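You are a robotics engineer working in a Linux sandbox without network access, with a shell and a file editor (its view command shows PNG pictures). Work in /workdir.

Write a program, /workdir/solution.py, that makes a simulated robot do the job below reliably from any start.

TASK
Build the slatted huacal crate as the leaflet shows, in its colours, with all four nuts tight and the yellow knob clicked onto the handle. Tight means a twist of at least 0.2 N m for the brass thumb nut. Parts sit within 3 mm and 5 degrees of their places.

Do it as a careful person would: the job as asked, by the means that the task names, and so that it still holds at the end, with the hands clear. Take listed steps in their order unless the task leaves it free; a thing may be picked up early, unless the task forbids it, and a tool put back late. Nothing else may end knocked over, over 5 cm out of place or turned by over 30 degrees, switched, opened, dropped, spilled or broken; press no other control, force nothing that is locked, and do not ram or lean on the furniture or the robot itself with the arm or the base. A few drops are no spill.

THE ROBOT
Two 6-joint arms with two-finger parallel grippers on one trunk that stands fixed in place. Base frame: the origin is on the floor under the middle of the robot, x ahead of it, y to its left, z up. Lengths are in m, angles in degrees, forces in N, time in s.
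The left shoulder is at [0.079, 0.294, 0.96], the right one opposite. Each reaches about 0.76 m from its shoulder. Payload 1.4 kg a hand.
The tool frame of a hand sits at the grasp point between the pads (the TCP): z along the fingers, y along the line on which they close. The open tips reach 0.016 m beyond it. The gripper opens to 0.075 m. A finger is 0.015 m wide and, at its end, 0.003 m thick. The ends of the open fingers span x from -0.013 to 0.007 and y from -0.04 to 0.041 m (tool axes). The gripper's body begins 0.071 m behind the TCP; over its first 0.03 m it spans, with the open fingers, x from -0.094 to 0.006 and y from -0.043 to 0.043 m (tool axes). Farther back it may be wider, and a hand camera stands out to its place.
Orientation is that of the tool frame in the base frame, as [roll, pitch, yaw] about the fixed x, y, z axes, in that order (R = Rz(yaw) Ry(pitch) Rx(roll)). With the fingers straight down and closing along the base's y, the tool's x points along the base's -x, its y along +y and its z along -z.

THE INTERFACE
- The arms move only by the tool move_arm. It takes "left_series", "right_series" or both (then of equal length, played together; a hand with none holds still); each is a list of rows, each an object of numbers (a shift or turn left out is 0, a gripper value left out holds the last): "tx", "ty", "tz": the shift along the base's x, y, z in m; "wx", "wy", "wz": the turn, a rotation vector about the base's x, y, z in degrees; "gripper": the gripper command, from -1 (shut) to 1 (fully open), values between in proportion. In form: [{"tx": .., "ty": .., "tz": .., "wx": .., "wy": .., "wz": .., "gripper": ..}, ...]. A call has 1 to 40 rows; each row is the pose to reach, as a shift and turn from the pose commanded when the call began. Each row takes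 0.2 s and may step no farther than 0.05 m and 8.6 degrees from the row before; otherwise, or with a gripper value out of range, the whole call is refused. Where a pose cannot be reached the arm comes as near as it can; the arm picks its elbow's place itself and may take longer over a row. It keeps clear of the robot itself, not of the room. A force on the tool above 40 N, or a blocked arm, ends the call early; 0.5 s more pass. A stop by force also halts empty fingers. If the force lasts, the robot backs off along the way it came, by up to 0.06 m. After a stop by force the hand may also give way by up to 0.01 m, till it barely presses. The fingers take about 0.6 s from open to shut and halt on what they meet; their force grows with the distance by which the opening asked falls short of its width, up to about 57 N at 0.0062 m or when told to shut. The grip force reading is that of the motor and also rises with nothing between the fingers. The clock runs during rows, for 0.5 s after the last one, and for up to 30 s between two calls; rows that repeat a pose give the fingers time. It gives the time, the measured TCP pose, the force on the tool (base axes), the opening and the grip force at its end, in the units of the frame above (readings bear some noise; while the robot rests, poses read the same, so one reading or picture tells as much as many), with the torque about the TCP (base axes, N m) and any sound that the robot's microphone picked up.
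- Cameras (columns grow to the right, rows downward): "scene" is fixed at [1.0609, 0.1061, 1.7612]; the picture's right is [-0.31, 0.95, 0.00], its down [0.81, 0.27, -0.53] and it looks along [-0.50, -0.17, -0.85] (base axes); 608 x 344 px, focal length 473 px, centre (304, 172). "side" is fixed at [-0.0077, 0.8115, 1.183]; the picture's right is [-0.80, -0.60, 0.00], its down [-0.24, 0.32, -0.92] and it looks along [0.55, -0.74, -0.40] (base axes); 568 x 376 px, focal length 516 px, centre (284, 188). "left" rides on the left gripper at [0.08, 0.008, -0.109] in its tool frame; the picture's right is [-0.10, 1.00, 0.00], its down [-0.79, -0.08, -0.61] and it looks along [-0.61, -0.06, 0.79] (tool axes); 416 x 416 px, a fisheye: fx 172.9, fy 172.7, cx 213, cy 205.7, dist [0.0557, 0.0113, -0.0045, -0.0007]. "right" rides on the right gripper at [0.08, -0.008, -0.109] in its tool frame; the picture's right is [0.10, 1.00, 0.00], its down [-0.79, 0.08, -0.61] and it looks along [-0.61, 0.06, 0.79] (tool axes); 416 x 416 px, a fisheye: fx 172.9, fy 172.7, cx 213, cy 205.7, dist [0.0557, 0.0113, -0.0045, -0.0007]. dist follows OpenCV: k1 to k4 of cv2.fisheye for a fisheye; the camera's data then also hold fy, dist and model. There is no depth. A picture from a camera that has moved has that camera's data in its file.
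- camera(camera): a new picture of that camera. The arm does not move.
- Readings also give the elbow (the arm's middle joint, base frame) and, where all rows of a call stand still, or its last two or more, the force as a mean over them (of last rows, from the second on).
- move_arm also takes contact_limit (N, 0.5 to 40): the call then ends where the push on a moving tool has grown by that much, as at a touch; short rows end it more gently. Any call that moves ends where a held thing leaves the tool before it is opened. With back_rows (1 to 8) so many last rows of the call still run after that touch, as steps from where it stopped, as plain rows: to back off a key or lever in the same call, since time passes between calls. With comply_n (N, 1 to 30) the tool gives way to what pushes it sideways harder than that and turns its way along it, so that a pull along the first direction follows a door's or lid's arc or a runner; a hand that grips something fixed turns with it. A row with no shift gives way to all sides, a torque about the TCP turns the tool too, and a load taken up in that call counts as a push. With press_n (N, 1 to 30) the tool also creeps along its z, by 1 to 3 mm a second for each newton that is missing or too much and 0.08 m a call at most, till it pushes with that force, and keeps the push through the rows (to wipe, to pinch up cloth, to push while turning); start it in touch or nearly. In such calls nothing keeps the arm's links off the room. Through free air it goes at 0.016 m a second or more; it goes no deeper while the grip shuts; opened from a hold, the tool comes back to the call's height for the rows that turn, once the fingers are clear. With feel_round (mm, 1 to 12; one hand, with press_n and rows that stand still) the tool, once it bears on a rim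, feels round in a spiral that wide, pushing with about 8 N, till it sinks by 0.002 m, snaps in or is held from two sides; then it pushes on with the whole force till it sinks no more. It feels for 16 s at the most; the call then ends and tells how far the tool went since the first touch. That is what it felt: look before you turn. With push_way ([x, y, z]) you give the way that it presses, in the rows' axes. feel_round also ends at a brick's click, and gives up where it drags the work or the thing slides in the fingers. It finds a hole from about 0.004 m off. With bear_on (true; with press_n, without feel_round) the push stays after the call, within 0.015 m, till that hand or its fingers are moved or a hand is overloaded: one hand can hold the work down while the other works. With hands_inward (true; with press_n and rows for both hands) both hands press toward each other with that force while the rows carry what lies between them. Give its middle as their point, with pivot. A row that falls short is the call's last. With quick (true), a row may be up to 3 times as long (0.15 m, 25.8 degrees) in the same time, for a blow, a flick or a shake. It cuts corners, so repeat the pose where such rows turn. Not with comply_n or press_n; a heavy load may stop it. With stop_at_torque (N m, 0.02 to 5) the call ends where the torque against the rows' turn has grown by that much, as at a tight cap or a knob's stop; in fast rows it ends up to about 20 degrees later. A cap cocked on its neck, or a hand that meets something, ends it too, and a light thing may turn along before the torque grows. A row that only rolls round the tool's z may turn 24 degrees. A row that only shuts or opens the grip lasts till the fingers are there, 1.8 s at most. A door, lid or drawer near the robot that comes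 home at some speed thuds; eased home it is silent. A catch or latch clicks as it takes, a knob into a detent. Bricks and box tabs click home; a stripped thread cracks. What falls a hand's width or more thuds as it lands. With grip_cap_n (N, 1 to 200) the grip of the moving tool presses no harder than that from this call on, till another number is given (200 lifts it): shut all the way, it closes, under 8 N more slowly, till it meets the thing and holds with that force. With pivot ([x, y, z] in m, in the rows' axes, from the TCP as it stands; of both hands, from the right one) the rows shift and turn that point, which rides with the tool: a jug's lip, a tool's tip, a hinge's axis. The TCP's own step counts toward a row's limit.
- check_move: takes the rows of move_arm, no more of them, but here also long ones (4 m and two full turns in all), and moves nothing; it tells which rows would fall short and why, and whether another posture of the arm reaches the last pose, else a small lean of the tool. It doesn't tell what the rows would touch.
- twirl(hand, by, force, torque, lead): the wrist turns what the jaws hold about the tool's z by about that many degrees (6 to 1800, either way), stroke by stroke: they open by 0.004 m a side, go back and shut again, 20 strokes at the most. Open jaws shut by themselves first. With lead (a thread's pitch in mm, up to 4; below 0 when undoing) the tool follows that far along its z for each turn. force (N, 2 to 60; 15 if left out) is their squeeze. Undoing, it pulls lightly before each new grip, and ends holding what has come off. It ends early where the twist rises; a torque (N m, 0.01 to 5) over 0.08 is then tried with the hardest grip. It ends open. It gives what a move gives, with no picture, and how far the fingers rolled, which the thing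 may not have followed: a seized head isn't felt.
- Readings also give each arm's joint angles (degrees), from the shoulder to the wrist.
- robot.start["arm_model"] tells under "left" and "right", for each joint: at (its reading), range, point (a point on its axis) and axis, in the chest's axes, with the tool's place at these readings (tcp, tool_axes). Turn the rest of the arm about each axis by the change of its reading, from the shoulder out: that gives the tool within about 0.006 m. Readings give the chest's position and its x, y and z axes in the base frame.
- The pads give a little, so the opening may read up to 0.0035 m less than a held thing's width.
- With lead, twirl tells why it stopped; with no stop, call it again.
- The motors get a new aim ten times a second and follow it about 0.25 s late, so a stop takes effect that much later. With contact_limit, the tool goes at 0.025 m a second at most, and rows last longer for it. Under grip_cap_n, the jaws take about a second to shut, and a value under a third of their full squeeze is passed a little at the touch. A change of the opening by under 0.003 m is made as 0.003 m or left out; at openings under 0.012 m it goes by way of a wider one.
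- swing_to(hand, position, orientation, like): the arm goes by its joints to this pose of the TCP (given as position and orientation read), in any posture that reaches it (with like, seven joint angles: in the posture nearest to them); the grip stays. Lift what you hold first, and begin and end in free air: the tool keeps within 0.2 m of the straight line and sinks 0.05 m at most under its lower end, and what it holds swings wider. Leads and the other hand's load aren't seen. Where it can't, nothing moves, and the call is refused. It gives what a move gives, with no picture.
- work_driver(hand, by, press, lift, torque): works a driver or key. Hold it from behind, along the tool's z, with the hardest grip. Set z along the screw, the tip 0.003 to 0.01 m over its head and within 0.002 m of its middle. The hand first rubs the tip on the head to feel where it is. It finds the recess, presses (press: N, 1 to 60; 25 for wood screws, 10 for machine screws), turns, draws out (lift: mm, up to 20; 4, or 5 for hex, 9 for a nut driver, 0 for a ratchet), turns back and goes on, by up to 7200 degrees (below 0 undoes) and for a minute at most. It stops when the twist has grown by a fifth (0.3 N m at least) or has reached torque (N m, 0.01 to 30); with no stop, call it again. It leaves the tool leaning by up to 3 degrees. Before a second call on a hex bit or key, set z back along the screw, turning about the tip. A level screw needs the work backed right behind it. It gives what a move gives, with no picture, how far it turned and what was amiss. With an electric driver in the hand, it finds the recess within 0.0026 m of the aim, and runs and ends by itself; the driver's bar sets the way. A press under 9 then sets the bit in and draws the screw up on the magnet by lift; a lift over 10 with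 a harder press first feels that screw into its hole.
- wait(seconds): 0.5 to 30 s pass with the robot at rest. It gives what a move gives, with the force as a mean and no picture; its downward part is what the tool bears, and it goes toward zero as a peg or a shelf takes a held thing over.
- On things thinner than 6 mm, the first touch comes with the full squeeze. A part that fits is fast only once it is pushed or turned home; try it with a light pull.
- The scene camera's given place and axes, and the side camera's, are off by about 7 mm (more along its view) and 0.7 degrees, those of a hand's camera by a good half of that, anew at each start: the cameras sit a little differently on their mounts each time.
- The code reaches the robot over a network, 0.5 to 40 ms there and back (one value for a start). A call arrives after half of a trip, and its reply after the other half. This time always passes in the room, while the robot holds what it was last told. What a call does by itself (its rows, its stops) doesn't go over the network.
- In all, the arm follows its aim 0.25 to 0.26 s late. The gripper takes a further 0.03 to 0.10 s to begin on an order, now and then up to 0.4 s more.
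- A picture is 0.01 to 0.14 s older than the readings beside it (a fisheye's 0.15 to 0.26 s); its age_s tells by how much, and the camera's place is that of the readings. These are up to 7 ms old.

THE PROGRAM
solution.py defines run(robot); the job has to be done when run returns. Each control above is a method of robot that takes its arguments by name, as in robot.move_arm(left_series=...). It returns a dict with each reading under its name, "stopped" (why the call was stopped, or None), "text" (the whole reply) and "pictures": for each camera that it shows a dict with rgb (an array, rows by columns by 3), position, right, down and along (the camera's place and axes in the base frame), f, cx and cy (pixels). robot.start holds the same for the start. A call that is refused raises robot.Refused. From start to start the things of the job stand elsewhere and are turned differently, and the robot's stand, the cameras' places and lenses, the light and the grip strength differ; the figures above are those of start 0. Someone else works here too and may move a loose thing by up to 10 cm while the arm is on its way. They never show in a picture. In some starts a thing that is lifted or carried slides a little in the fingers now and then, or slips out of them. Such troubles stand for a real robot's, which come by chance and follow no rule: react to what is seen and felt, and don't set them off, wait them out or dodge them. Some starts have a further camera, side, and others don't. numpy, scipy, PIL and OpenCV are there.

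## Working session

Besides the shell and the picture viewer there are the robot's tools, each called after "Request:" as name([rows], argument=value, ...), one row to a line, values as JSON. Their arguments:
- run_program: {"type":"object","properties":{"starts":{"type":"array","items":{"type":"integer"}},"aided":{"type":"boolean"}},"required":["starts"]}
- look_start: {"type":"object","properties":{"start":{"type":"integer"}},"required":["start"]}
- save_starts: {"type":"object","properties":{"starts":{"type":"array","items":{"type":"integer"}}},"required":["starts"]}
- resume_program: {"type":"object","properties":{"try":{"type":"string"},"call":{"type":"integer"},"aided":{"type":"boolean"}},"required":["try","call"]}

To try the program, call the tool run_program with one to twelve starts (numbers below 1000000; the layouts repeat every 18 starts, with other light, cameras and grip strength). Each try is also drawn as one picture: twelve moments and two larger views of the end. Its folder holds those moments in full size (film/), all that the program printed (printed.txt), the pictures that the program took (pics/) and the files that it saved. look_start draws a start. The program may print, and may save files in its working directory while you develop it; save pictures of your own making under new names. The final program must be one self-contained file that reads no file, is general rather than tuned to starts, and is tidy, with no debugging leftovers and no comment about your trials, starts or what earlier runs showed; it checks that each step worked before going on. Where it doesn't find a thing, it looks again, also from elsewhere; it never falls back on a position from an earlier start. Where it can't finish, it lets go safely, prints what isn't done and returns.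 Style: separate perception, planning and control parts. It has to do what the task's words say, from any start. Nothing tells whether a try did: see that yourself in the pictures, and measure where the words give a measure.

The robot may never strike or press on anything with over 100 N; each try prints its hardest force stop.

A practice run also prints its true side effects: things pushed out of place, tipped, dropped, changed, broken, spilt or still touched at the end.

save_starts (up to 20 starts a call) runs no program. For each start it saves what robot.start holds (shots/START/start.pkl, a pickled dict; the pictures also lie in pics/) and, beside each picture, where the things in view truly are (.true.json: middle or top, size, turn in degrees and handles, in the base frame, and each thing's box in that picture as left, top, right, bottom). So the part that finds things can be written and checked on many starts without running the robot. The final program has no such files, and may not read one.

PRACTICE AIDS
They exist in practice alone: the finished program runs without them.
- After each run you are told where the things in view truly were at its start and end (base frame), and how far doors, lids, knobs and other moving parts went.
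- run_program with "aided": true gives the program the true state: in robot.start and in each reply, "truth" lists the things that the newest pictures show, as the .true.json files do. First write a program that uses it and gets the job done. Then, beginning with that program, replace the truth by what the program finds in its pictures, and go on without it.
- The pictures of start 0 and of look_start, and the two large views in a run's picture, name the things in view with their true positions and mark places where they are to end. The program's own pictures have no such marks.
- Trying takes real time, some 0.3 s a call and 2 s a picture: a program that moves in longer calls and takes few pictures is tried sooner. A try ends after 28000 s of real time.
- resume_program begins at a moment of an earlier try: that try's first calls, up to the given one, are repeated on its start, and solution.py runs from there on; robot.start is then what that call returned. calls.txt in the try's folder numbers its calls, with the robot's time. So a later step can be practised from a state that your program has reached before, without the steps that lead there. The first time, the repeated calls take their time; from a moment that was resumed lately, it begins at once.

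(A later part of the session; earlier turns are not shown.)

```bash
cd /workdir; cat src/e_detect.py src/f_world.py
```

```text
# --------------------------------------------------------------------------------------
# Perception: finding parts by their colours
# --------------------------------------------------------------------------------------

# A typical colour, and the spread of log(R/G), log(B/G) and log(brightness) about it.
TINT = {'table': ((98, 128, 121), (0.07, 0.05, 0.3)), 'wood': ((208, 184, 124), (0.06, 0.08, 0.19)),
        'red': ((198, 76, 73), (0.24, 0.1, 0.24)), 'white': ((236, 246, 236), (0.06, 0.06, 0.16)),
        'green': ((84, 166, 92), (0.13, 0.15, 0.24)), 'blue': ((37, 64, 106), (0.12, 0.14, 0.45)),
        'rod': ((126, 88, 58), (0.09, 0.1, 0.28)), 'yellow': ((152, 131, 46), (0.1, 0.25, 0.45))}
CELL = 0.003


def tint_shares(view):
    """For each tint, how far each pixel belongs to it."""
    def features(rgb):
        c = np.log(rgb + np.float32(8))
        return c[..., 0] - c[..., 1], c[..., 2] - c[..., 1], np.log(rgb.sum(-1) / 3 + 1)

    if not hasattr(view, 'tints'):
        seen, likeness = features(view.rgb), {}
        for name, (colour, spreads) in TINT.items():
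            plain, bright = (features(np.minimum(np.float32(colour) * k, view.ceiling)) for k in (1.0, 1.25))
            lows, highs = np.minimum(plain, bright), np.maximum(plain, bright)
            highs[2] = plain[2]
            likeness[name] = np.exp(-0.5 * sum(((f - np.clip(f, low, high)) / np.float32(spread)) ** 2
                                               for f, low, high, spread in zip(seen, lows, highs, spreads)))
        total = sum(likeness.values()) + np.float32(0.004)
        view.tints = {name: value / total for name, value in likeness.items()}
    return view.tints


def grid(xs, ys):
    return [(x, y) for x in xs for y in ys]


def stencil(kind):
    """A lying part's tint and height, points that should show that tint, and points around that should not."""
    if kind == 'floor':
        x, y = POST_X + DECK_RIM, POST_Y + DECK_RIM
        inside = grid(np.linspace(0.01 - x, x - 0.01, 8), np.linspace(0.01 - y, y - 0.01, 5))
        outside = grid(np.linspace(-x, x, 8), (y + 0.012, -y - 0.012)) + grid((x + 0.012, -x - 0.012), np.linspace(-y, y, 6))
        return 'wood', DECK_TOP, inside, outside
    if kind in ROUND:
        ring = np.array([(math.cos(a), math.sin(a)) for a in np.arange(10) * math.pi / 5])
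        return 'yellow', NUT_H, 0.008 * ring, 0.024 * ring
    if kind == 'rod':
        end = ROD_L / 2 - 0.007
        inside = grid(np.linspace(-end, end, 14), (0,)) + grid((-end,), (0.007, -0.007))
        outside = grid(np.linspace(0.03 - end, end - 0.04, 6), (0.016, -0.016)) + grid((end, end - 0.01), (0.011, -0.011))
        return 'rod', ROD_Z + 0.002, inside, outside + grid((end + 0.018, -end - 0.022), (0, 0))
    if kind == 'rest':
        end = REST_L / 2 - 0.008
        outside = grid(np.linspace(-end, end, 6), (0.03, -0.03)) + grid((end + 0.022, -end - 0.022), (0.014, -0.014))
        return 'wood', 0.008, grid(np.linspace(-end, end, 10), (0.014, -0.014)), outside
    half = POST_Y if kind in ('short', 'blue') else POST_X
    inside = grid(np.linspace(0.01 - half, half - 0.01, 10), (0.004, -0.004)) + grid((half + 0.007, -half - 0.007), (0.005, -0.005))
    sides = (half, half - 0.015, 0.015 - half, -half) if kind == 'blue' else np.linspace(-half, half, 6)
    outside = grid(sides, (0.021, -0.021)) + grid((half + 0.024, -half - 0.024), (0.005, 0, -0.005))
    return 'wood' if kind == 'short' else kind, SLAT_H, inside, outside


def sightings(view, kind, reach, least=0.45):
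    """Rough poses, best first, at which the picture looks like a part of this kind on the table."""
    tint, height, inside, outside = stencil(kind)
    xs, ys = (a[np.abs(a - c) < reach + 0.13]
              for a, c in zip((np.arange(0.05, 0.98, CELL), np.arange(-0.92, 0.92, CELL)), view.pose[:2, 3]))
    x, y = np.meshgrid(xs, ys, indexing='ij')
    uv = view.pixels(np.stack([x, y, np.full(x.shape, TABLE_Z + height)], -1))
    seen = view.sees(uv).astype(np.float32)
    share = view.sample(uv, tint_shares(view)[tint]) * seen
    near = np.hypot(x - view.pose[0, 3], y - view.pose[1, 3]) < reach
    size, stride = (25, 3) if kind == 'floor' else (11, 2) if kind == 'rest' else (5, 1)
    chosen = near & (cv2.blur(share, (size, size)) > (0.3 if kind in ('rod', 'rest') else 0.45))
    centres = np.argwhere(chosen)
    centres = centres[(centres % stride == 0).all(1) & (centres.sum(1) % 2 == 0)]
    if not len(centres):
        return []
    pad = 50
    share, unseen = np.pad(share, pad), np.pad(1 - seen, pad, constant_values=1)
    spoil, width = (1.2 * share + 0.4 * unseen).ravel(), share.shape[1]
    yaws = np.radians(np.arange(0, 1 if kind in ROUND else 360 if kind == 'rod' else 180, 5))
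    places = (centres + pad) @ (width, 1)
    scores = np.zeros((len(yaws), len(centres)))
    for row, yaw in zip(scores, yaws):
        a, b = (np.rint(np.array(p) @ rot_z(yaw)[:2, :2].T / CELL).astype(int) @ (width, 1) for p in (inside, outside))
        row[:] = (share.ravel()[places + a[:, None]] + 0.3 * unseen.ravel()[places + a[:, None]]).mean(0)
        hopeful = row > least
        row[hopeful] -= spoil[places[hopeful] + b[:, None]].mean(0)
    best, found = scores.max(0), []
    room = (0.1, 0.1) if kind == 'floor' else (0.018, 0.018) if kind in ROUND else (0.06, 0.016)
    while best.max() > least and len(found) < KIT[kind] + 4:
        k = best.argmax()
        T = pose((xs[centres[k, 0]], ys[centres[k, 1]], TABLE_Z), rot_z(yaws[scores[:, k].argmax()]))
        found.append(T)
        best[(np.abs((centres - centres[k]) * CELL @ T[:2, :2]) < room).all(1)] = 0
    return found


def looks_right(view, body, others):
    """Whether the body shows its own colour, its holes are dark and, lying loose, it has the table around it."""
    tint, height, inside, outside = stencil(body.kind)
    eye = view.pose[:3, 3]

    def visible(points, owner):
        uv = view.pixels(apply(body.pose, points))
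        return uv[view.sees(uv) & (cast(eye, view.rays(uv), [body] + others)[3] == owner)]

    def level(points, z):
        return np.column_stack([points, np.full(len(points), z)])

    def mean(uv, image, default):
        return view.sample(uv, image).mean() if len(uv) else default

    shares, luma = tint_shares(view), view.rgb @ LUMA
    own = visible(level(inside, height), 0)
    if len(own) < 0.4 * len(inside) or mean(own, shares[tint], 0) < 0.5:
        return False
    if mean(visible(level(1.15 * np.array(outside), 0), -1), shares['table'], 1) < 0.35:
        return False
    holes = [centre for centre, axis, _ in body.shape.holes if axis[2]]
    if body.kind == 'knob':
        return mean(visible([(0, 0, KNOB_H + KNOB_CAP_H)], 0), luma, 0) > 0.93 * mean(own, luma, 0)
    return not holes or mean(visible(holes, 0), luma, math.inf) < 0.88 * max(mean(own, luma, 0), 90 * (tint == 'blue'))


def overlap(a, b):
    """Whether two lying parts would take up the same room."""
    if {a.kind, b.kind} == {'rod', 'rest'}:
        return False
    for one, other in ((a, b), (b, a)):
        points = apply(inv(other.pose) @ one.pose, np.pad(stencil(one.kind)[2], ((0, 0), (0, 1))))
        if (np.abs(points[:, :2]) < np.abs(other.shape.edges[:, :2]).max(0)).all(1).mean() > 0.25:
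            return True
    return False


def find(view, kinds, known=(), reach=0.42):
    """The parts of these kinds that lie on the table in this view, apart from the known ones."""
    rated = []
    for kind in kinds:
        for T in sightings(view, kind, reach):
            body = Body(kind, T).may_slide(0.008, 0.08)
            if not any(overlap(body, other) for other in known):
                matched, expected = fit(view, [body], reaches=(6, 3, 2, 1.5), others=known).agreement()
                if matched[0] > max(0.5 * expected[0], 12):
                    rated.append((matched[0] * (matched[0] / expected[0]) ** 2, body))
    found = []
    for _, body in sorted(rated, key=lambda pair: -pair[0]):
        if not any(overlap(body, other) for other in found) and looks_right(view, body, found + list(known)):
            found.append(body)
    return found


def rough_slats(view):
    """The floor and the slats that a view clearly shows, free to follow its camera over the table."""
    found = []
    for kind in dict.fromkeys(('floor',) + LAYERS):
        for T in sightings(view, kind, 0.35, 0.6)[:KIT[kind]]:
            body = Body(kind, T).may_slide(0.05, 0.15)
            if not any(overlap(body, other) for other in found):
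                found.append(body)
    return found


# --------------------------------------------------------------------------------------
# Perception: calibration and the map of the table
# --------------------------------------------------------------------------------------

MAP_CELL, MAP_CORNER, MAP_SIZE = 0.002, np.array([0.0, -0.9]), (480, 900)


def cells(points):
    """Rows and columns of the map under these points."""
    ij = np.rint((np.asarray(points)[..., :2] - MAP_CORNER) / MAP_CELL).astype(int)
    return np.clip(ij[..., 0], 0, MAP_SIZE[0] - 1), np.clip(ij[..., 1], 0, MAP_SIZE[1] - 1)


def disc(radius):
    n = round(radius / MAP_CELL)
    return (np.hypot(*np.mgrid[-n:n + 1, -n:n + 1]) < n + 0.5).astype(np.uint8)


def draw_heights(heights, body):
    """Raise a map of heights over the table to the body's top."""
    corners = np.array([(x, y, z) for x in (1, -1) for y in (1, -1) for z in (1, -1)])
    ring = np.arange(12) * math.pi / 6
    solids = [centre + half * corners for centre, half, _ in body.shape.boxes]
    for centre, axis, radius, half, *_ in body.shape.cylinders:
        u = np.roll(np.abs(axis), 1)
        rim = centre + radius * (np.outer(np.cos(ring), u) + np.outer(np.sin(ring), np.cross(axis, u)))
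        solids.append(np.vstack([rim + half * axis, rim - half * axis]))
    for solid in solids:
        points = apply(body.pose, solid)
        i, j = cells(points)
        window = heights[i.min():i.max() + 1, j.min():j.max() + 1]
        patch = np.zeros(window.shape, np.float32)
        outline = cv2.convexHull(np.column_stack([j - j.min(), i - i.min()]).astype(np.int32))
        np.maximum(window, cv2.fillConvexPoly(patch, outline, float(points[:, 2].max() - TABLE_Z)), out=window)
    return heights


def height_map(bodies):
    heights = np.zeros(MAP_SIZE, np.float32)
    for body in bodies:
        draw_heights(heights, body)
    return heights


class Shot:
    """A survey picture, the arm's joints when it was taken, and the parts found in it."""

    def __init__(self, hand):
        self.hand, self.joints, self.view, self.found = hand, hand.joints, hand.view(), []


class Calibration:
    """The errors of both arms, found from survey shots."""

    DOUBT = np.repeat([0.004, 0.006, 0.035], (3, 3, 6))
    PLAY = np.repeat([0.0007, 0.002], 3)

    def __init__(self, hands, shots):
        self.hands, self.shots = hands, shots
        self.doubt, self.play = np.tile(self.DOUBT, len(hands)), np.tile(self.PLAY, len(shots))
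        self.errors = np.concatenate([hand.model.errors for hand in hands])

    def cameras(self, errors):
        for hand, own in zip(self.hands, errors.reshape(len(self.hands), -1)):
            hand.model.set_errors(own.copy())
        return [shot.hand.model.tool(shot.joints) @ shot.hand.mount for shot in self.shots]

    def _solve(self, misfit):
        self.errors = least_squares(lambda e: np.r_[misfit(self.cameras(e)), e / self.doubt], self.errors,
                                    loss='soft_l1', x_scale=self.doubt, ftol=1e-3, max_nfev=20).x
        for shot, T in zip(self.shots, self.cameras(self.errors)):
            shot.view.pose = T

    def by_edges(self, shown, reaches):
        """From the edges of the given bodies in each shot."""
        def steps(starts, ends):
            return np.concatenate([own_step(A, B) for A, B in zip(starts, ends)])

        views = [shot.view for shot in self.shots]
        before = self.cameras(self.errors)
        moves = np.array([steps(before, self.cameras(self.errors + change)) for change in np.diag(self.doubt)])
        fit_views(views, shown, moves.T @ moves + np.diag(self.play ** 2), reaches)
        self._solve(lambda cameras: steps(cameras, [view.pose for view in views]) / self.play)

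    def by_pairs(self, gate):
        """From the places of parts that were found in two shots."""
        shots = self.shots
        pairs = [(i, j, a, b) for i, one in enumerate(shots) for j, other in enumerate(shots[:i])
                 for a in one.found for b in other.found if same_part(a, b, 0.12 if KIT[a.kind] == 1 else gate)]
        sighted = [(i, body) for i, shot in enumerate(shots) for body in shot.found]
        taken_by, bodies = [i for i, _ in sighted], [body for _, body in sighted]
        first, second = ([bodies.index(pair[k]) for pair in pairs] for k in (2, 3))
        before = np.array([shot.view.pose for shot in shots])
        rays = np.array([apply(inv(before[i]), body.position) for i, body in sighted])

        def places(cameras):
            T = np.array(cameras)[taken_by]
            d = np.einsum('nij,nj->ni', T[:, :3, :3], rays)
            return T[:, :3, 3] + d * (TABLE_Z - T[:, 2, 3:]) / d[:, 2:]

        def misfit(cameras):
            p = places(cameras)
            return np.r_[(p[first] - p[second])[:, :2].ravel() / 0.003, (np.array(cameras) - before)[:, 2].ravel() / 0.01]

        self._solve(misfit)
        for (i, body), place in zip(sighted, places([shot.view.pose for shot in shots])):
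            body.pose = pose(place, rot_z(yaw_of(shots[i].view.pose @ inv(before[i]) @ body.pose)))


def same_part(a, b, distance):
    turn = wrap(yaw_of(a.pose) - yaw_of(b.pose), math.pi)
    return a.kind == b.kind and np.linalg.norm(a.position - b.position) < distance and (a.kind in ROUND or abs(turn) < 0.2)


def merge_findings(shots, known=()):
    """One body for each part: the nearest sighting of those that most shots agree on."""
    sighted = sorted(((np.linalg.norm(body.position - shot.view.pose[:3, 3]), body) for shot in shots for body in shot.found),
                     key=lambda pair: pair[0])
    groups = []
    for distance, body in sighted:
        group = next((g for g in groups if same_part(g[0], body, 0.015)), None)
        if group is None:
            groups.append([body, 1 / distance])
        else:
            group[1] += 1 / distance
    bodies = list(known)
    for body, _ in sorted(groups, key=lambda g: (g[0].kind not in ('floor', 'rod'), -g[1])):
        if sum(b.kind == body.kind for b in bodies) < KIT[body.kind] and not any(overlap(body, b) for b in bodies):
            bodies.append(body)
    return bodies[len(known):]


def table_maps(views, bodies):
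    """Where the table is, and where something stands on it that is no part of the kit."""
    step = 3
    i, j = np.mgrid[:MAP_SIZE[0]:step, :MAP_SIZE[1]:step] + (step - 1) / 2
    points = np.stack([i * MAP_CELL + MAP_CORNER[0], j * MAP_CELL + MAP_CORNER[1], np.full(i.shape, TABLE_Z)], -1)
    bare = np.zeros(i.shape, np.uint8)
    for view in views:
        uv = view.pixels(points)
        near = np.linalg.norm(points - view.pose[:3, 3], axis=-1) < 0.55
        bare |= near & view.sees(uv) & (view.sample(uv, tint_shares(view)['table']) > 0.7)
    bare = cv2.resize(cv2.morphologyEx(bare, cv2.MORPH_OPEN, np.ones((3, 3))), MAP_SIZE[::-1], interpolation=cv2.INTER_NEAREST)
    table = cv2.fillConvexPoly(np.zeros_like(bare), cv2.convexHull(cv2.findNonZero(bare)), 1)
    parts = cv2.dilate((height_map(bodies) > 0).astype(np.uint8), disc(0.012))
    return table > 0, cv2.morphologyEx(table & ~(bare | parts) & 1, cv2.MORPH_OPEN, disc(0.02)) > 0


# --------------------------------------------------------------------------------------
# Perception: keeping track of the parts
# --------------------------------------------------------------------------------------

POSTS = np.array([(x, y, 0.0) for x in (POST_X, -POST_X) for y in (POST_Y, -POST_Y)])
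HALF_TURN = pose(rotation=rot_z(math.pi))


def slat_places(layer):
    """The two places of a layer's slats on the floor."""
    z = DECK_TOP + layer * SLAT_H
    if layer % 2:
        return [pose((0, y, z)) for y in (POST_Y, -POST_Y)]
    return [pose((x, 0, z), rot_z(math.pi / 2)) for x in (POST_X, -POST_X)]


class Crate(Body):
    """The floor with all that has been put on it."""

    def __init__(self, T):
        super().__init__('floor', T)
        self.parts = []

    def add(self, kind, place):
        self.parts.append((kind, place))
        self.shape = self.shape.joined(SHAPES[kind], place)

    def free(self, places):
        return [T for T in places if all(np.linalg.norm(T[:3, 3] - taken[:3, 3]) > 0.005 for _, taken in self.parts)]


class Scene:
    """What is believed to be where, checked against every new picture."""

    def __init__(self, bodies, table, clutter):
        self.crate = Crate(next(b.pose for b in bodies if b.kind == 'floor'))
        self.loose = [b for b in bodies if b.kind != 'floor']
        self.table, self.clutter = table, clutter

    @property
    def bodies(self):
        return [self.crate] + self.loose

    def of_kind(self, kind):
        return [b for b in self.loose if b.kind == kind]

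    def missing(self):
        kinds = [b.kind for b in self.bodies] + [kind for kind, _ in self.crate.parts]
        return [kind for kind in KIT if kinds.count(kind) < KIT[kind]]

    def look(self, hand, focus=None):
        """Fix the hand's pose by the parts in view, and their poses and that of its load by the hand."""
        view = hand.view()
        expected, load = view.pose.copy(), [body for body, _ in hand.load]
        near = [b for b in self.bodies if b not in load and np.linalg.norm(b.position - expected[:3, 3]) < 0.3 + b.shape.radius]
        for body in near:
            body.may_slide(*((0.005, 0.05) if body in (focus, self.crate) else (0.001, 0.01)))
        doubtful = []
        if near:
            matched, shown = fit(view, near, (0.002, 0.007), (7, 4, 2.5, 1.5, 1.5), load).agreement()
            hand.correct(view.pose @ inv(expected))
            doubtful = [b for b, m, n in zip(near, matched, shown) if n >= 14 and m < 0.45 * n]
            log('    look', hand.robot.n, (own_step(expected, view.pose)[:3] * 1e3).round(1), np.degrees(np.linalg.norm(own_step(expected, view.pose)[3:])).round(2), ' '.join('%s%s%d/%d' % ('*' * (b is focus), b.kind[:3], m, n) for b, m, n in zip(near, matched, shown) if b in (focus, self.crate) or b in doubtful))  # dev
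        if load:
            self._look_at_load(hand, view, near)
        for body in doubtful:
            self._look_for(view, body)
        return view

    def _look_at_load(self, hand, view, others):
        body, hold = hand.load[0]
        riders = [b for b, _ in hand.load[1:]]
        across = np.abs(hold[1, :3]) > 0.7
        body.doubt = np.r_[np.where(across, 0.0005, 0.003), np.where(across, 0.05, 0.008)]
        best = None
        for slide, sag in ((0, 0), (0.008, 0), (-0.008, 0), (0, 0.1), (0, -0.1), (0.016, 0), (-0.016, 0), (0, 0.2), (0, -0.2)):
            body.pose = hand.tool @ pose(rotation=rot_y(sag)) @ hold @ pose((slide, 0, 0))
            matched, shown = fit(view, [body], reaches=(6, 4, 2.5, 1.5, 1.5), others=others + riders).agreement()
            if best is None or matched[0] > 1.15 * best[0]:
                best = matched[0], shown[0], body.pose
            if best[0] >= 0.65 * best[1]:
                break
        log('      load %d/%d' % best[:2], (own_step(hand.tool @ hold, best[2])[:3] * 1e3).round(1), np.degrees(own_step(hand.tool @ hold, best[2])[3:]).round(1))  # dev
        change = inv(hand.tool) @ best[2] @ inv(hold) if best[0] >= 0.4 * best[1] else np.eye(4)
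        hand.carry([(b, change @ T) for b, T in hand.load])

    def _look_for(self, view, body):
        """A part doesn't look as it should: it may have been moved, or be gone from there."""
        others = [b for b in self.bodies if b is not body]
        found = find(view, [body.kind], others, 0.35) if not (body is self.crate and self.crate.parts) else []
        if found:
            body.pose = min(found, key=lambda b: np.linalg.norm(b.position - body.position)).pose
            log('      refound', body.kind, body.position)  # dev
        elif body is not self.crate and bare_share(view, body, others) > 0.4:
            self.loose.remove(body)
            log('      gone', body.kind, body.position)  # dev


def bare_share(view, body, others):
    """How much of where the body would be seen shows the table instead."""
    _, height, inside, _ = stencil(body.kind)
    uv = view.pixels(apply(body.pose, np.column_stack([inside, np.full(len(inside), height)])))
    uv = uv[view.sees(uv) & (cast(view.pose[:3, 3], view.rays(uv), [body] + others)[3] == 0)]
    return view.sample(uv, tint_shares(view)['table']).mean() if len(uv) > 3 else math.nan
```

```bash
cd /workdir; cat src/g_plan.py
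```

```text
# --------------------------------------------------------------------------------------
# Planning: room for the hand
# --------------------------------------------------------------------------------------

JOINT_MARGIN = math.radians(5)
CLEARANCES = ((0.002, 0.0), (0.006, 0.004), (0.014, 0.012))
SHOULDER_BAR_X, SHOULDER_BAR_Z = 0.125, 0.9
HOVER = 0.045


class Setback(Exception):
    """A step didn't go as planned. Looking again and planning anew may mend it."""


def spread(a, b, spacing):
    a, b = np.asarray(a, float), np.asarray(b, float)
    return np.linspace(a, b, 1 + math.ceil(np.linalg.norm(b - a) / spacing))


@functools.lru_cache(None)
def hand_points(opening):
    """Points on the underside of the hand, and which of the clearances each one needs."""
    finger = np.array([(7, 23, -60), (7, 11, -26), (7, 6.3, -14), (7, 2.8, 6), (7, 1, 14), (4.5, 0.5, 16), (-5, 0.5, 16),
                       (-14, 2.8, 6), (-31, 6.3, -14), (-41, 11, -26), (-56, 19, -44), (-94, 23, -56)]) / 1000
    outer = np.vstack([spread(a, b, 0.005) for a, b in zip(finger, finger[1:])])
    points = fingers(np.vstack([spread(p * (1, 0, 1), p, 0.007) for p in outer]), opening)
    for y in np.linspace(-0.045, 0.045, 10):
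        points += [spread((-0.094, y, -0.06), (0.008, y, -0.06), 0.009), spread((0.008, y, -0.06), (0.008, y, -0.087), 0.009)]
    for a in np.linspace(-1.6, 1.6, 9):
        x, y = 0.029 * math.cos(a) - 0.044, 0.029 * math.sin(a)
        points.append(spread((x, y, -0.09), (x, y, -0.2), 0.01))
    for y in (-0.008, 0.008):
        points.append(spread((-0.015, 0, -0.107), (0.075, y, -0.107), 0.007))
        points.append(np.mgrid[-1:2, -1:2, -1:2].reshape(3, -1).T * 0.011 @ rot_y(-0.66).T + (0.086, y, -0.117))
    points = np.vstack(points)
    return points, (points[:, 2] < -0.012).astype(int)


def outline_points(shape):
    """Points along all edges of a shape and under its cylinders."""
    below = [spread(c - half * axis, c + half * axis, 0.006) - r * UP * (1 - abs(axis[2])) for c, axis, r, half, *_ in shape.cylinders]
    return np.vstack([shape.edges[::2, :3], *below])


class Room:
    """Heights of all that stands on the table, widened by each of the clearances."""

    def __init__(self, scene, without=(), more=()):
        heights = height_map([b for b in scene.bodies if b not in without] + list(more))
        heights[scene.clutter] = np.maximum(heights[scene.clutter], 0.2)
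        heights[:round(SHOULDER_BAR_X / MAP_CELL)] = SHOULDER_BAR_Z - TABLE_Z
        self.heights = np.array([cv2.dilate(heights, disc(aside)) + TABLE_Z + above for aside, above in CLEARANCES])

    def clear(self, poses, points, levels):
        p = np.einsum('...ij,nj->...ni', poses[..., :3, :3], points, optimize=True) + poses[..., None, :3, 3]
        return (p[..., 2] >= self.heights[(np.minimum(levels, len(CLEARANCES) - 1), *cells(p))]).all(-1)

    def fits_hand(self, poses, opening, roomier=0):
        points, levels = hand_points(round(opening, 3))
        return self.clear(poses, points, levels + roomier)


def backed(poses, distance):
    """Tool poses drawn back, between straight up and along the fingers."""
    poses = np.array(poses)
    poses[..., :3, 3] += distance * unit(UP - poses[..., :3, 2])
    return poses


def reach_costs(model, poses):
    """Zero for poses well within the arm's range, infinite for those outside it."""
    margin = model.margin(poses)
    return np.where(margin > JOINT_MARGIN, np.maximum(0, 1 - margin / 0.4), np.inf)


def raised(model, T, height):
    """The nearest pose within reach that is at least this high and turned the same way."""
    outward = rot_z(model.bearing(T[:3, 3]))[:, 0]
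    for shift in sorted(np.arange(-0.16, 0.1, 0.02), key=abs):
        candidate = shifted(T, outward * shift + UP * max(0.0, height - T[2, 3]))
        if model.margin(candidate) > JOINT_MARGIN / 2:
            return candidate
    return None


def plan_route(hand, room, goal, opening):
    """The corners of the lowest way to the goal that keeps the hand and its load clear."""
    model, start = hand.model, hand.tool
    if model.margin(goal) < 0:
        raise Setback('a pose is out of reach')
    load = [apply(hold, outline_points(body.shape)) for body, hold in hand.load]

    def blocked(A, B, roomier):
        path = model.swing(A, B, 0.008)
        clear = room.fits_hand(path, opening, roomier)
        for points in load:
            clear &= room.clear(path, points, min(roomier, 1) * 2)
        return np.sum(~clear)

    options = []
    for height in np.arange(0.79, 1.04, 0.02):
        up, down = raised(model, start, height), raised(model, goal, height)
        if up is not None and down is not None and not blocked(up, down, 2):
            options.append((blocked(start, up, 0) + blocked(down, goal, 0), len(options), [up, down, goal]))
            if options[-1][0] == 0:
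                break
    if not options:
        raise Setback('there is no free way')
    return min(options)[2]


# --------------------------------------------------------------------------------------
# Planning: grasps
# --------------------------------------------------------------------------------------

TIP_CORNERS = np.array([(0.007, 0, 0.014), (0.0045, 0, 0.016), (-0.005, 0, 0.016)])
PAD = np.array([0.0, 0.0, 0.010])
LEANS = (0, 10, 18, 25, 32, 39, 45)


class Grasps:
    """Ways to hold one kind of part: tool poses in its frame, its width there, and a cost for each."""

    def __init__(self, rows):
        self.poses, self.widths, self.costs = (np.array(column) for column in zip(*rows))

    @staticmethod
    def at(x, low, heading, lean):
        """The pads meet the part at x, and the fingertips end this high over its underside."""
        T = hand_pose((0, 0, 0), heading, lean)
        return shifted(T, (x, 0, 0) - apply(T, PAD) * (1, 1, 0) + UP * (low - apply(T, TIP_CORNERS)[:, 2].min()))


def bar_grasps(half, extra_cost=0.0):
    offsets = np.r_[-half - 0.003, np.arange(0.062 - half, -half + 0.008, -0.014), np.arange(0.076 - half, 0.02, 0.014)]
    return [(Grasps.at(end * s, 0.002, 90 - 90 * end, lean), SLAT_W, extra_cost + 8 * abs(s) + abs(lean - 20) / 100)
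            for end in (1, -1) for s in offsets for lean in LEANS]


def round_grasps(width, leans):
    return [(Grasps.at(0, 0.002, heading, lean), width, abs(lean) / 100) for heading in range(0, 360, 15) for lean in leans]


def kit_grasps():
    grasps = {kind: bar_grasps(POST_X) for kind in ('red', 'white', 'green')}
    grasps['short'] = bar_grasps(POST_Y)
    grasps['blue'] = [(Grasps.at(0, LUG_TOP - 0.026, heading, lean), LUG_W if heading % 180 else LUG_T, abs(lean - 15) / 100)
                      for heading in (0, 90, 180, 270) for lean in LEANS]
    grasps['nut'] = round_grasps(2 * NUT_R, LEANS)
    grasps['knob'] = round_grasps(2 * KNOB_R, (-40, -30, -20, -10) + LEANS)
    grasps['rest'] = [(Grasps.at(x * (REST_L - REST_BLOCK) / 2, 0.003, heading, lean), REST_W, abs(lean - 15) / 100)
                      for x in (1, -1) for heading in (0, 180) for lean in LEANS]
    grasps['rod'] = [(Grasps.at((HEAD_L - ROD_L) / 2, ROD_Z - 0.009, 0, lean), 2 * HEAD_R, abs(lean - 30) / 100) for lean in LEANS]
    return {kind: Grasps(rows) for kind, rows in grasps.items()}


GRASPS = kit_grasps()
PLAY_NARROW, PLAY_WIDE = 0.009, 0.016


def grasp_costs(model, room, poses, widths):
    """What it costs to bring the open fingers to each of these tool poses; infinite where they can't get there."""
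    costs = np.maximum(reach_costs(model, poses), reach_costs(model, backed(poses, HOVER)))
    for width in set(widths):
        chosen = np.flatnonzero(np.isfinite(costs) & (widths == width))
        way = np.array([backed(poses[chosen], d) for d in (0, 0.015, 0.03, HOVER)])
        costs[chosen[~room.fits_hand(way, width + PLAY_NARROW).all(0)]] = np.inf
        costs[chosen] += 0.5 * ~room.fits_hand(way[0], width + PLAY_WIDE) + 0.3 * ~room.fits_hand(way[1], width + PLAY_WIDE, 1)
    return costs


def pick_costs(hand, scene, body):
    grasps = GRASPS[body.kind]
    riders = scene.of_kind('rod') if body.kind == 'rest' else []
    costs = grasps.costs + grasp_costs(hand.model, Room(scene, [body] + riders), body.pose @ grasps.poses, grasps.widths)
    return costs


def lowest_release(model, room, seat, grasp, width):
    """How far above its seat a slat held like this has to be let go, and the cost of the way there."""
    top = TABLE_Z + POST_TOP - seat[2, 3]
    lifts = np.r_[np.arange(0, top, 0.003), top + 0.012, top + 0.025]
    poses = np.array([shifted(seat @ grasp, UP * lift) for lift in lifts])
    cost = reach_costs(model, poses[[0, -1]]).max()
    if not np.isfinite(cost):
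        return 0.0, cost
    blocked = np.flatnonzero(~room.fits_hand(poses, width + PLAY_NARROW))
    drop = lifts[blocked[-1]] + 0.003 if len(blocked) else 0.0
    return drop, cost + 40 * drop if drop < min(0.035, top - 0.02) or not len(blocked) else np.inf


# --------------------------------------------------------------------------------------
# Planning: places to put things down
# --------------------------------------------------------------------------------------

def free_spots(scene, body, without, reserved):
    """Poses on the table at which the body would lie clear of everything and outside the reserved area."""
    taken = (height_map([b for b in scene.bodies if b not in without]) > 0) | scene.clutter | reserved
    taken = cv2.dilate(taken.astype(np.uint8), disc(0.02)) | cv2.dilate((~scene.table).astype(np.uint8), disc(0.014))
    footprint = np.vstack([apply(inv(body.pose) @ b.pose, outline_points(b.shape)) for b in without])
    footprint = np.unique(np.round(footprint * (1, 1, 0) / 0.004), axis=0) * 0.004
    x, y = np.mgrid[0.22:0.64:0.02, -0.64:0.65:0.02].reshape(2, -1)
    centres = np.column_stack([x, y, np.full(len(x), TABLE_Z)])
    centres = centres[taken[cells(centres)] == 0]
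    spots = []
    for yaw in np.arange(24) * math.pi / 12:
        R = rot_z(yaw)
        spots += [pose(p, R) for p in centres[~taken[cells(centres[:, None] + footprint @ R.T)].any(1)]]
    return np.array(spots).reshape(-1, 4, 4)


def plan_relay(scene, hands, body, wanted, reserved, ledges=()):
    """A hand, a grasp and a spot, so that afterwards one of the wanted (hand, tool pose, width) can take the body.

    Where there is no such spot, one that is nearer to a hand that is wanted."""
    grasps = GRASPS[body.kind]
    moved = [body] + (scene.of_kind('rod') if body.kind == 'rest' else [])
    room = Room(scene, moved)
    spots = np.concatenate([free_spots(scene, body, moved, reserved), np.reshape(ledges, (-1, 4, 4))])
    if not len(spots):
        return None
    homes = np.array([hand.model.chain.base[:2] + (0.34, 0) for hand in {hand for hand, _, _ in wanted}])
    away = np.linalg.norm(spots[:, None, :2, 3] - homes, axis=2).min(1)
    onward = np.array([reach_costs(hand.model, spots @ T) for hand, T, _ in wanted])
    must_leave = reserved[cells(apply(body.pose, body.shape.edges[:, :3]))].any()
    progress = must_leave | (away < np.linalg.norm(body.position[:2] - homes, axis=1).min() - 0.04)
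    worth = np.minimum(onward.min(0), np.where(progress, 5, np.inf)) + 3 * away + np.linalg.norm(spots[:, :2, 3] - body.position[:2], axis=1)
    options = []
    for hand in hands:
        costs = pick_costs(hand, scene, body)
        for g in np.argsort(costs)[:8]:
            total = costs[g] + worth + reach_costs(hand.model, spots @ grasps.poses[g])
            options += [(total[s], hand, g, s) for s in np.argsort(total)[:150] if np.isfinite(total[s])]
    for _, hand, g, s in sorted(options, key=lambda option: option[0]):
        takers = [(hand, grasps.poses[g], grasps.widths[g])] + ([wanted[onward[:, s].argmin()]] if np.isfinite(onward[:, s].min()) else [])
        if all(np.isfinite(grasp_costs(h.model, room, (spots[s] @ T)[None], np.array([w]))[0]) for h, T, w in takers):
            return hand, g, spots[s]
    return None


# --------------------------------------------------------------------------------------
# Planning: dragging things over the table
# --------------------------------------------------------------------------------------

POST_GRIP_Z = 0.078


def dragged(states, handles, shifts, gyration, steps=8):
    """States (x, y, yaw) that a thing passes when a point of it is pulled straight and it turns freely about that point."""
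    x, y, yaw = np.moveaxis(np.asarray(states, float), -1, 0)
    r = (handles[..., 0] + 1j * handles[..., 1]) * np.exp(1j * yaw)
    point, step = x + 1j * y + r, (shifts[..., 0] + 1j * shifts[..., 1]) / steps
    path = []
    for _ in range(steps):
        turn = (r.conjugate() * step).imag / (gyration ** 2 + np.abs(r) ** 2)
        point, r, yaw = point + step, r * np.exp(1j * turn), yaw + turn
        path.append(np.stack([(point - r).real, (point - r).imag, yaw], -1))
    return np.stack(path, -2)


def state_of(T):
    return np.array([T[0, 3], T[1, 3], yaw_of(T)])


def pose_of(state):
    return pose((state[0], state[1], TABLE_Z), rot_z(state[2]))


def rim(half_length, half_width):
    corners = [(half_length, half_width, 0), (-half_length, half_width, 0), (-half_length, -half_width, 0), (half_length, -half_width, 0)]
    return np.vstack([spread(a, b, 0.018) for a, b in zip(corners, corners[1:] + corners[:1])])


def placed(states, points):
    """Where points of a thing lie in each of its states."""
    z = (points[:, 0] + 1j * points[:, 1]) * np.exp(1j * states[..., 2:]) + states[..., :1] + 1j * states[..., 1:2]
    return np.stack([z.real, z.imag], -1)


DECK_OUTLINE = rim(POST_X + DECK_RIM, POST_Y + DECK_RIM)


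def station_miss(states, station):
    """How far the floor is from its station, in units of what is allowed."""
    return np.maximum(np.linalg.norm(states[..., :2] - station[:2], axis=-1) / 0.012,
                      np.abs(wrap(states[..., 2] - station[2], math.pi)) / 0.09)


def plan_floor_strokes(scene, hands, station):
    """Series of pulls at the posts that bring the floor to its station, best first: (post, shift, states passed) each."""
    in_the_way = cv2.dilate((height_map(scene.loose) > 0).astype(np.float32), disc(0.004))
    in_the_way += 30 * (scene.clutter | ~scene.table)
    bases = np.array([hand.model.chain.base[:2] for hand in hands])
    post, angle, length = (a.ravel() for a in np.meshgrid(range(4), np.arange(24) * math.pi / 12, (0.012, 0.025, 0.04, 0.06, 0.09, 0.12, 0.16)))
    shifts = length[:, None] * np.column_stack([np.cos(angle), np.sin(angle)])
    beam, done = [(0.0, state_of(scene.crate.pose), [])], []
    for _ in range(6):
        options = []
        for spent, state, strokes in beam:
            paths = dragged(state, POSTS[post], shifts, 0.1)
            start = placed(state, POSTS)[post]
            reach = np.maximum(*(np.linalg.norm(p[:, None] - bases, axis=2) for p in (start, start + shifts))).min(1)
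            cost = spent + 1 + 3 * length + 30 * np.maximum(reach - 0.53, 0) + np.where(reach > 0.58, np.inf, 0)
            cost += 0.1 * in_the_way[cells(placed(paths[:, 1::2], DECK_OUTLINE))].sum((1, 2))
            ends = paths[:, -1]
            left = 25 * np.linalg.norm(ends[:, :2] - station[:2], axis=1) + 2.5 * np.abs(wrap(ends[:, 2] - station[2], math.pi))
            options += [(cost[k] + left[k], cost[k], ends[k], strokes + [(post[k], shifts[k], paths[k])]) for k in np.argsort(cost + left)[:40]]
        options.sort(key=lambda option: option[0])
        done += [o for o in options if station_miss(o[2], station) < 0.7]
        distinct = {tuple(np.round(o[2] / (0.015, 0.015, 0.12))): o for o in options[::-1] if station_miss(o[2], station) >= 0.7}
        beam = [o[1:] for o in sorted(distinct.values(), key=lambda option: option[0])[:25]]
    return [o[3] for o in sorted(done, key=lambda option: option[0]) + options if np.isfinite(o[0])]


def plan_post_pull(scene, hands, post, shift, states):
    """A hand and its tool pose at the post, from where it can make this pull."""
    point = apply(scene.crate.pose, POSTS[post] + UP * POST_GRIP_Z)
    without_post = cv2.circle(np.ones(MAP_SIZE, np.uint8), tuple(int(c) for c in cells(point)[::-1]), 12, 0, -1) == 0
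    rooms = [Room(scene), Room(scene, [scene.crate], [Body('floor', pose_of(states[-1]))])]
    rooms[0].heights[:, without_post] = TABLE_Z + DECK_TOP
    rooms[1].heights[:, np.roll(without_post, np.rint(shift / MAP_CELL).astype(int), (0, 1))] = TABLE_Z + DECK_TOP
    options = []
    for hand in hands:
        bearing = math.degrees(hand.model.bearing(point + np.r_[shift, 0] / 2))
        turns = [(turn, lean) for turn in (0, 20, -20, 40, -40, 60, -60) for lean in (15, 25, 35)]
        poses = np.array([hand_pose(point, bearing + turn, lean) for turn, lean in turns])
        costs = np.array([abs(turn) / 200 + abs(lean - 25) / 100 for turn, lean in turns]) + hand.model.distance(point)
        for room, moved in zip(rooms, (poses, poses + pose(np.r_[shift, 0]) - np.eye(4))):
            costs += grasp_costs(hand.model, room, moved, np.full(len(poses), 0.02))
        options.append((costs.min(), hand, poses[costs.argmin()]))
    cost, hand, T = min(options, key=lambda option: option[0])
    return (hand, T) if np.isfinite(cost) else None


def plan_finger_drag(scene, hands, body):
    """A hand, its tool pose with the shut fingertips in a hole of a far slat, and a pull that brings the slat nearer."""
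    room = Room(scene, [body])
    half = body.shape.holes[0][0][0]
    outline = rim(half + SLAT_END, SLAT_W / 2)
    options = []
    for hand, end in itertools.product(hands, (half, -half)):
        point = apply(body.pose, (end, 0, SLAT_H))
        bearing = hand.model.bearing(point)
        for lean, roll, turn in itertools.product((25, 35, 45, 52, 60), (0, 60, -60, 90, -90), (0, 20, -20)):
            R = hand_pose(point, math.degrees(bearing) + turn, lean)[:3, :3] @ rot_z(math.radians(roll))
            corners = TIP_CORNERS @ R.T
            T = pose(point - corners[corners[:, 2].argmin()], R)
            cost = float(reach_costs(hand.model, T)) + lean / 100 + abs(roll) / 200 + abs(turn) / 100
            if np.isfinite(cost) and room.fits_hand(np.array([shifted(T, -0.004 * UP), backed(T, 0.02), backed(T, HOVER)]), 0.0).all():
                options.append((cost + 3 * hand.model.distance(point), hand, end, T))
    if not options:
        return None
    _, hand, end, T = min(options, key=lambda option: option[0])
    angle, length = (a.ravel() for a in np.meshgrid(hand.model.bearing(T[:3, 3]) + np.radians(np.arange(110, 251, 10)), np.arange(0.04, 0.17, 0.02)))
    shifts = length[:, None] * np.column_stack([np.cos(angle), np.sin(angle)])
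    paths = dragged(state_of(body.pose), np.array([end, 0]), shifts, half / 2)
    crowding = (room.heights[2][cells(placed(paths, outline))] > TABLE_Z + 0.02).mean(2)
    grasps = GRASPS[body.kind]
    costs = 3 * length + 3 * crowding.mean(1) + 10 * crowding[:, -1]
    for k, shift in enumerate(shifts):
        way = line(T, shifted(T, np.r_[shift, 0]), 0.01, 1)
        poses = pose_of(paths[k, -1]) @ grasps.poses
        if room.fits_hand(way, 0.0).all() and np.isfinite(reach_costs(hand.model, way).max()):
            costs[k] += min(3 + 10 * hand.model.distance(way[-1, :3, 3]), (grasps.costs + grasp_costs(hand.model, room, poses, grasps.widths)).min())
        else:
            costs[k] = np.inf
    k = costs.argmin()
    return (hand, T, np.r_[shifts[k], 0], paths[k, -1]) if np.isfinite(costs[k]) else None
```

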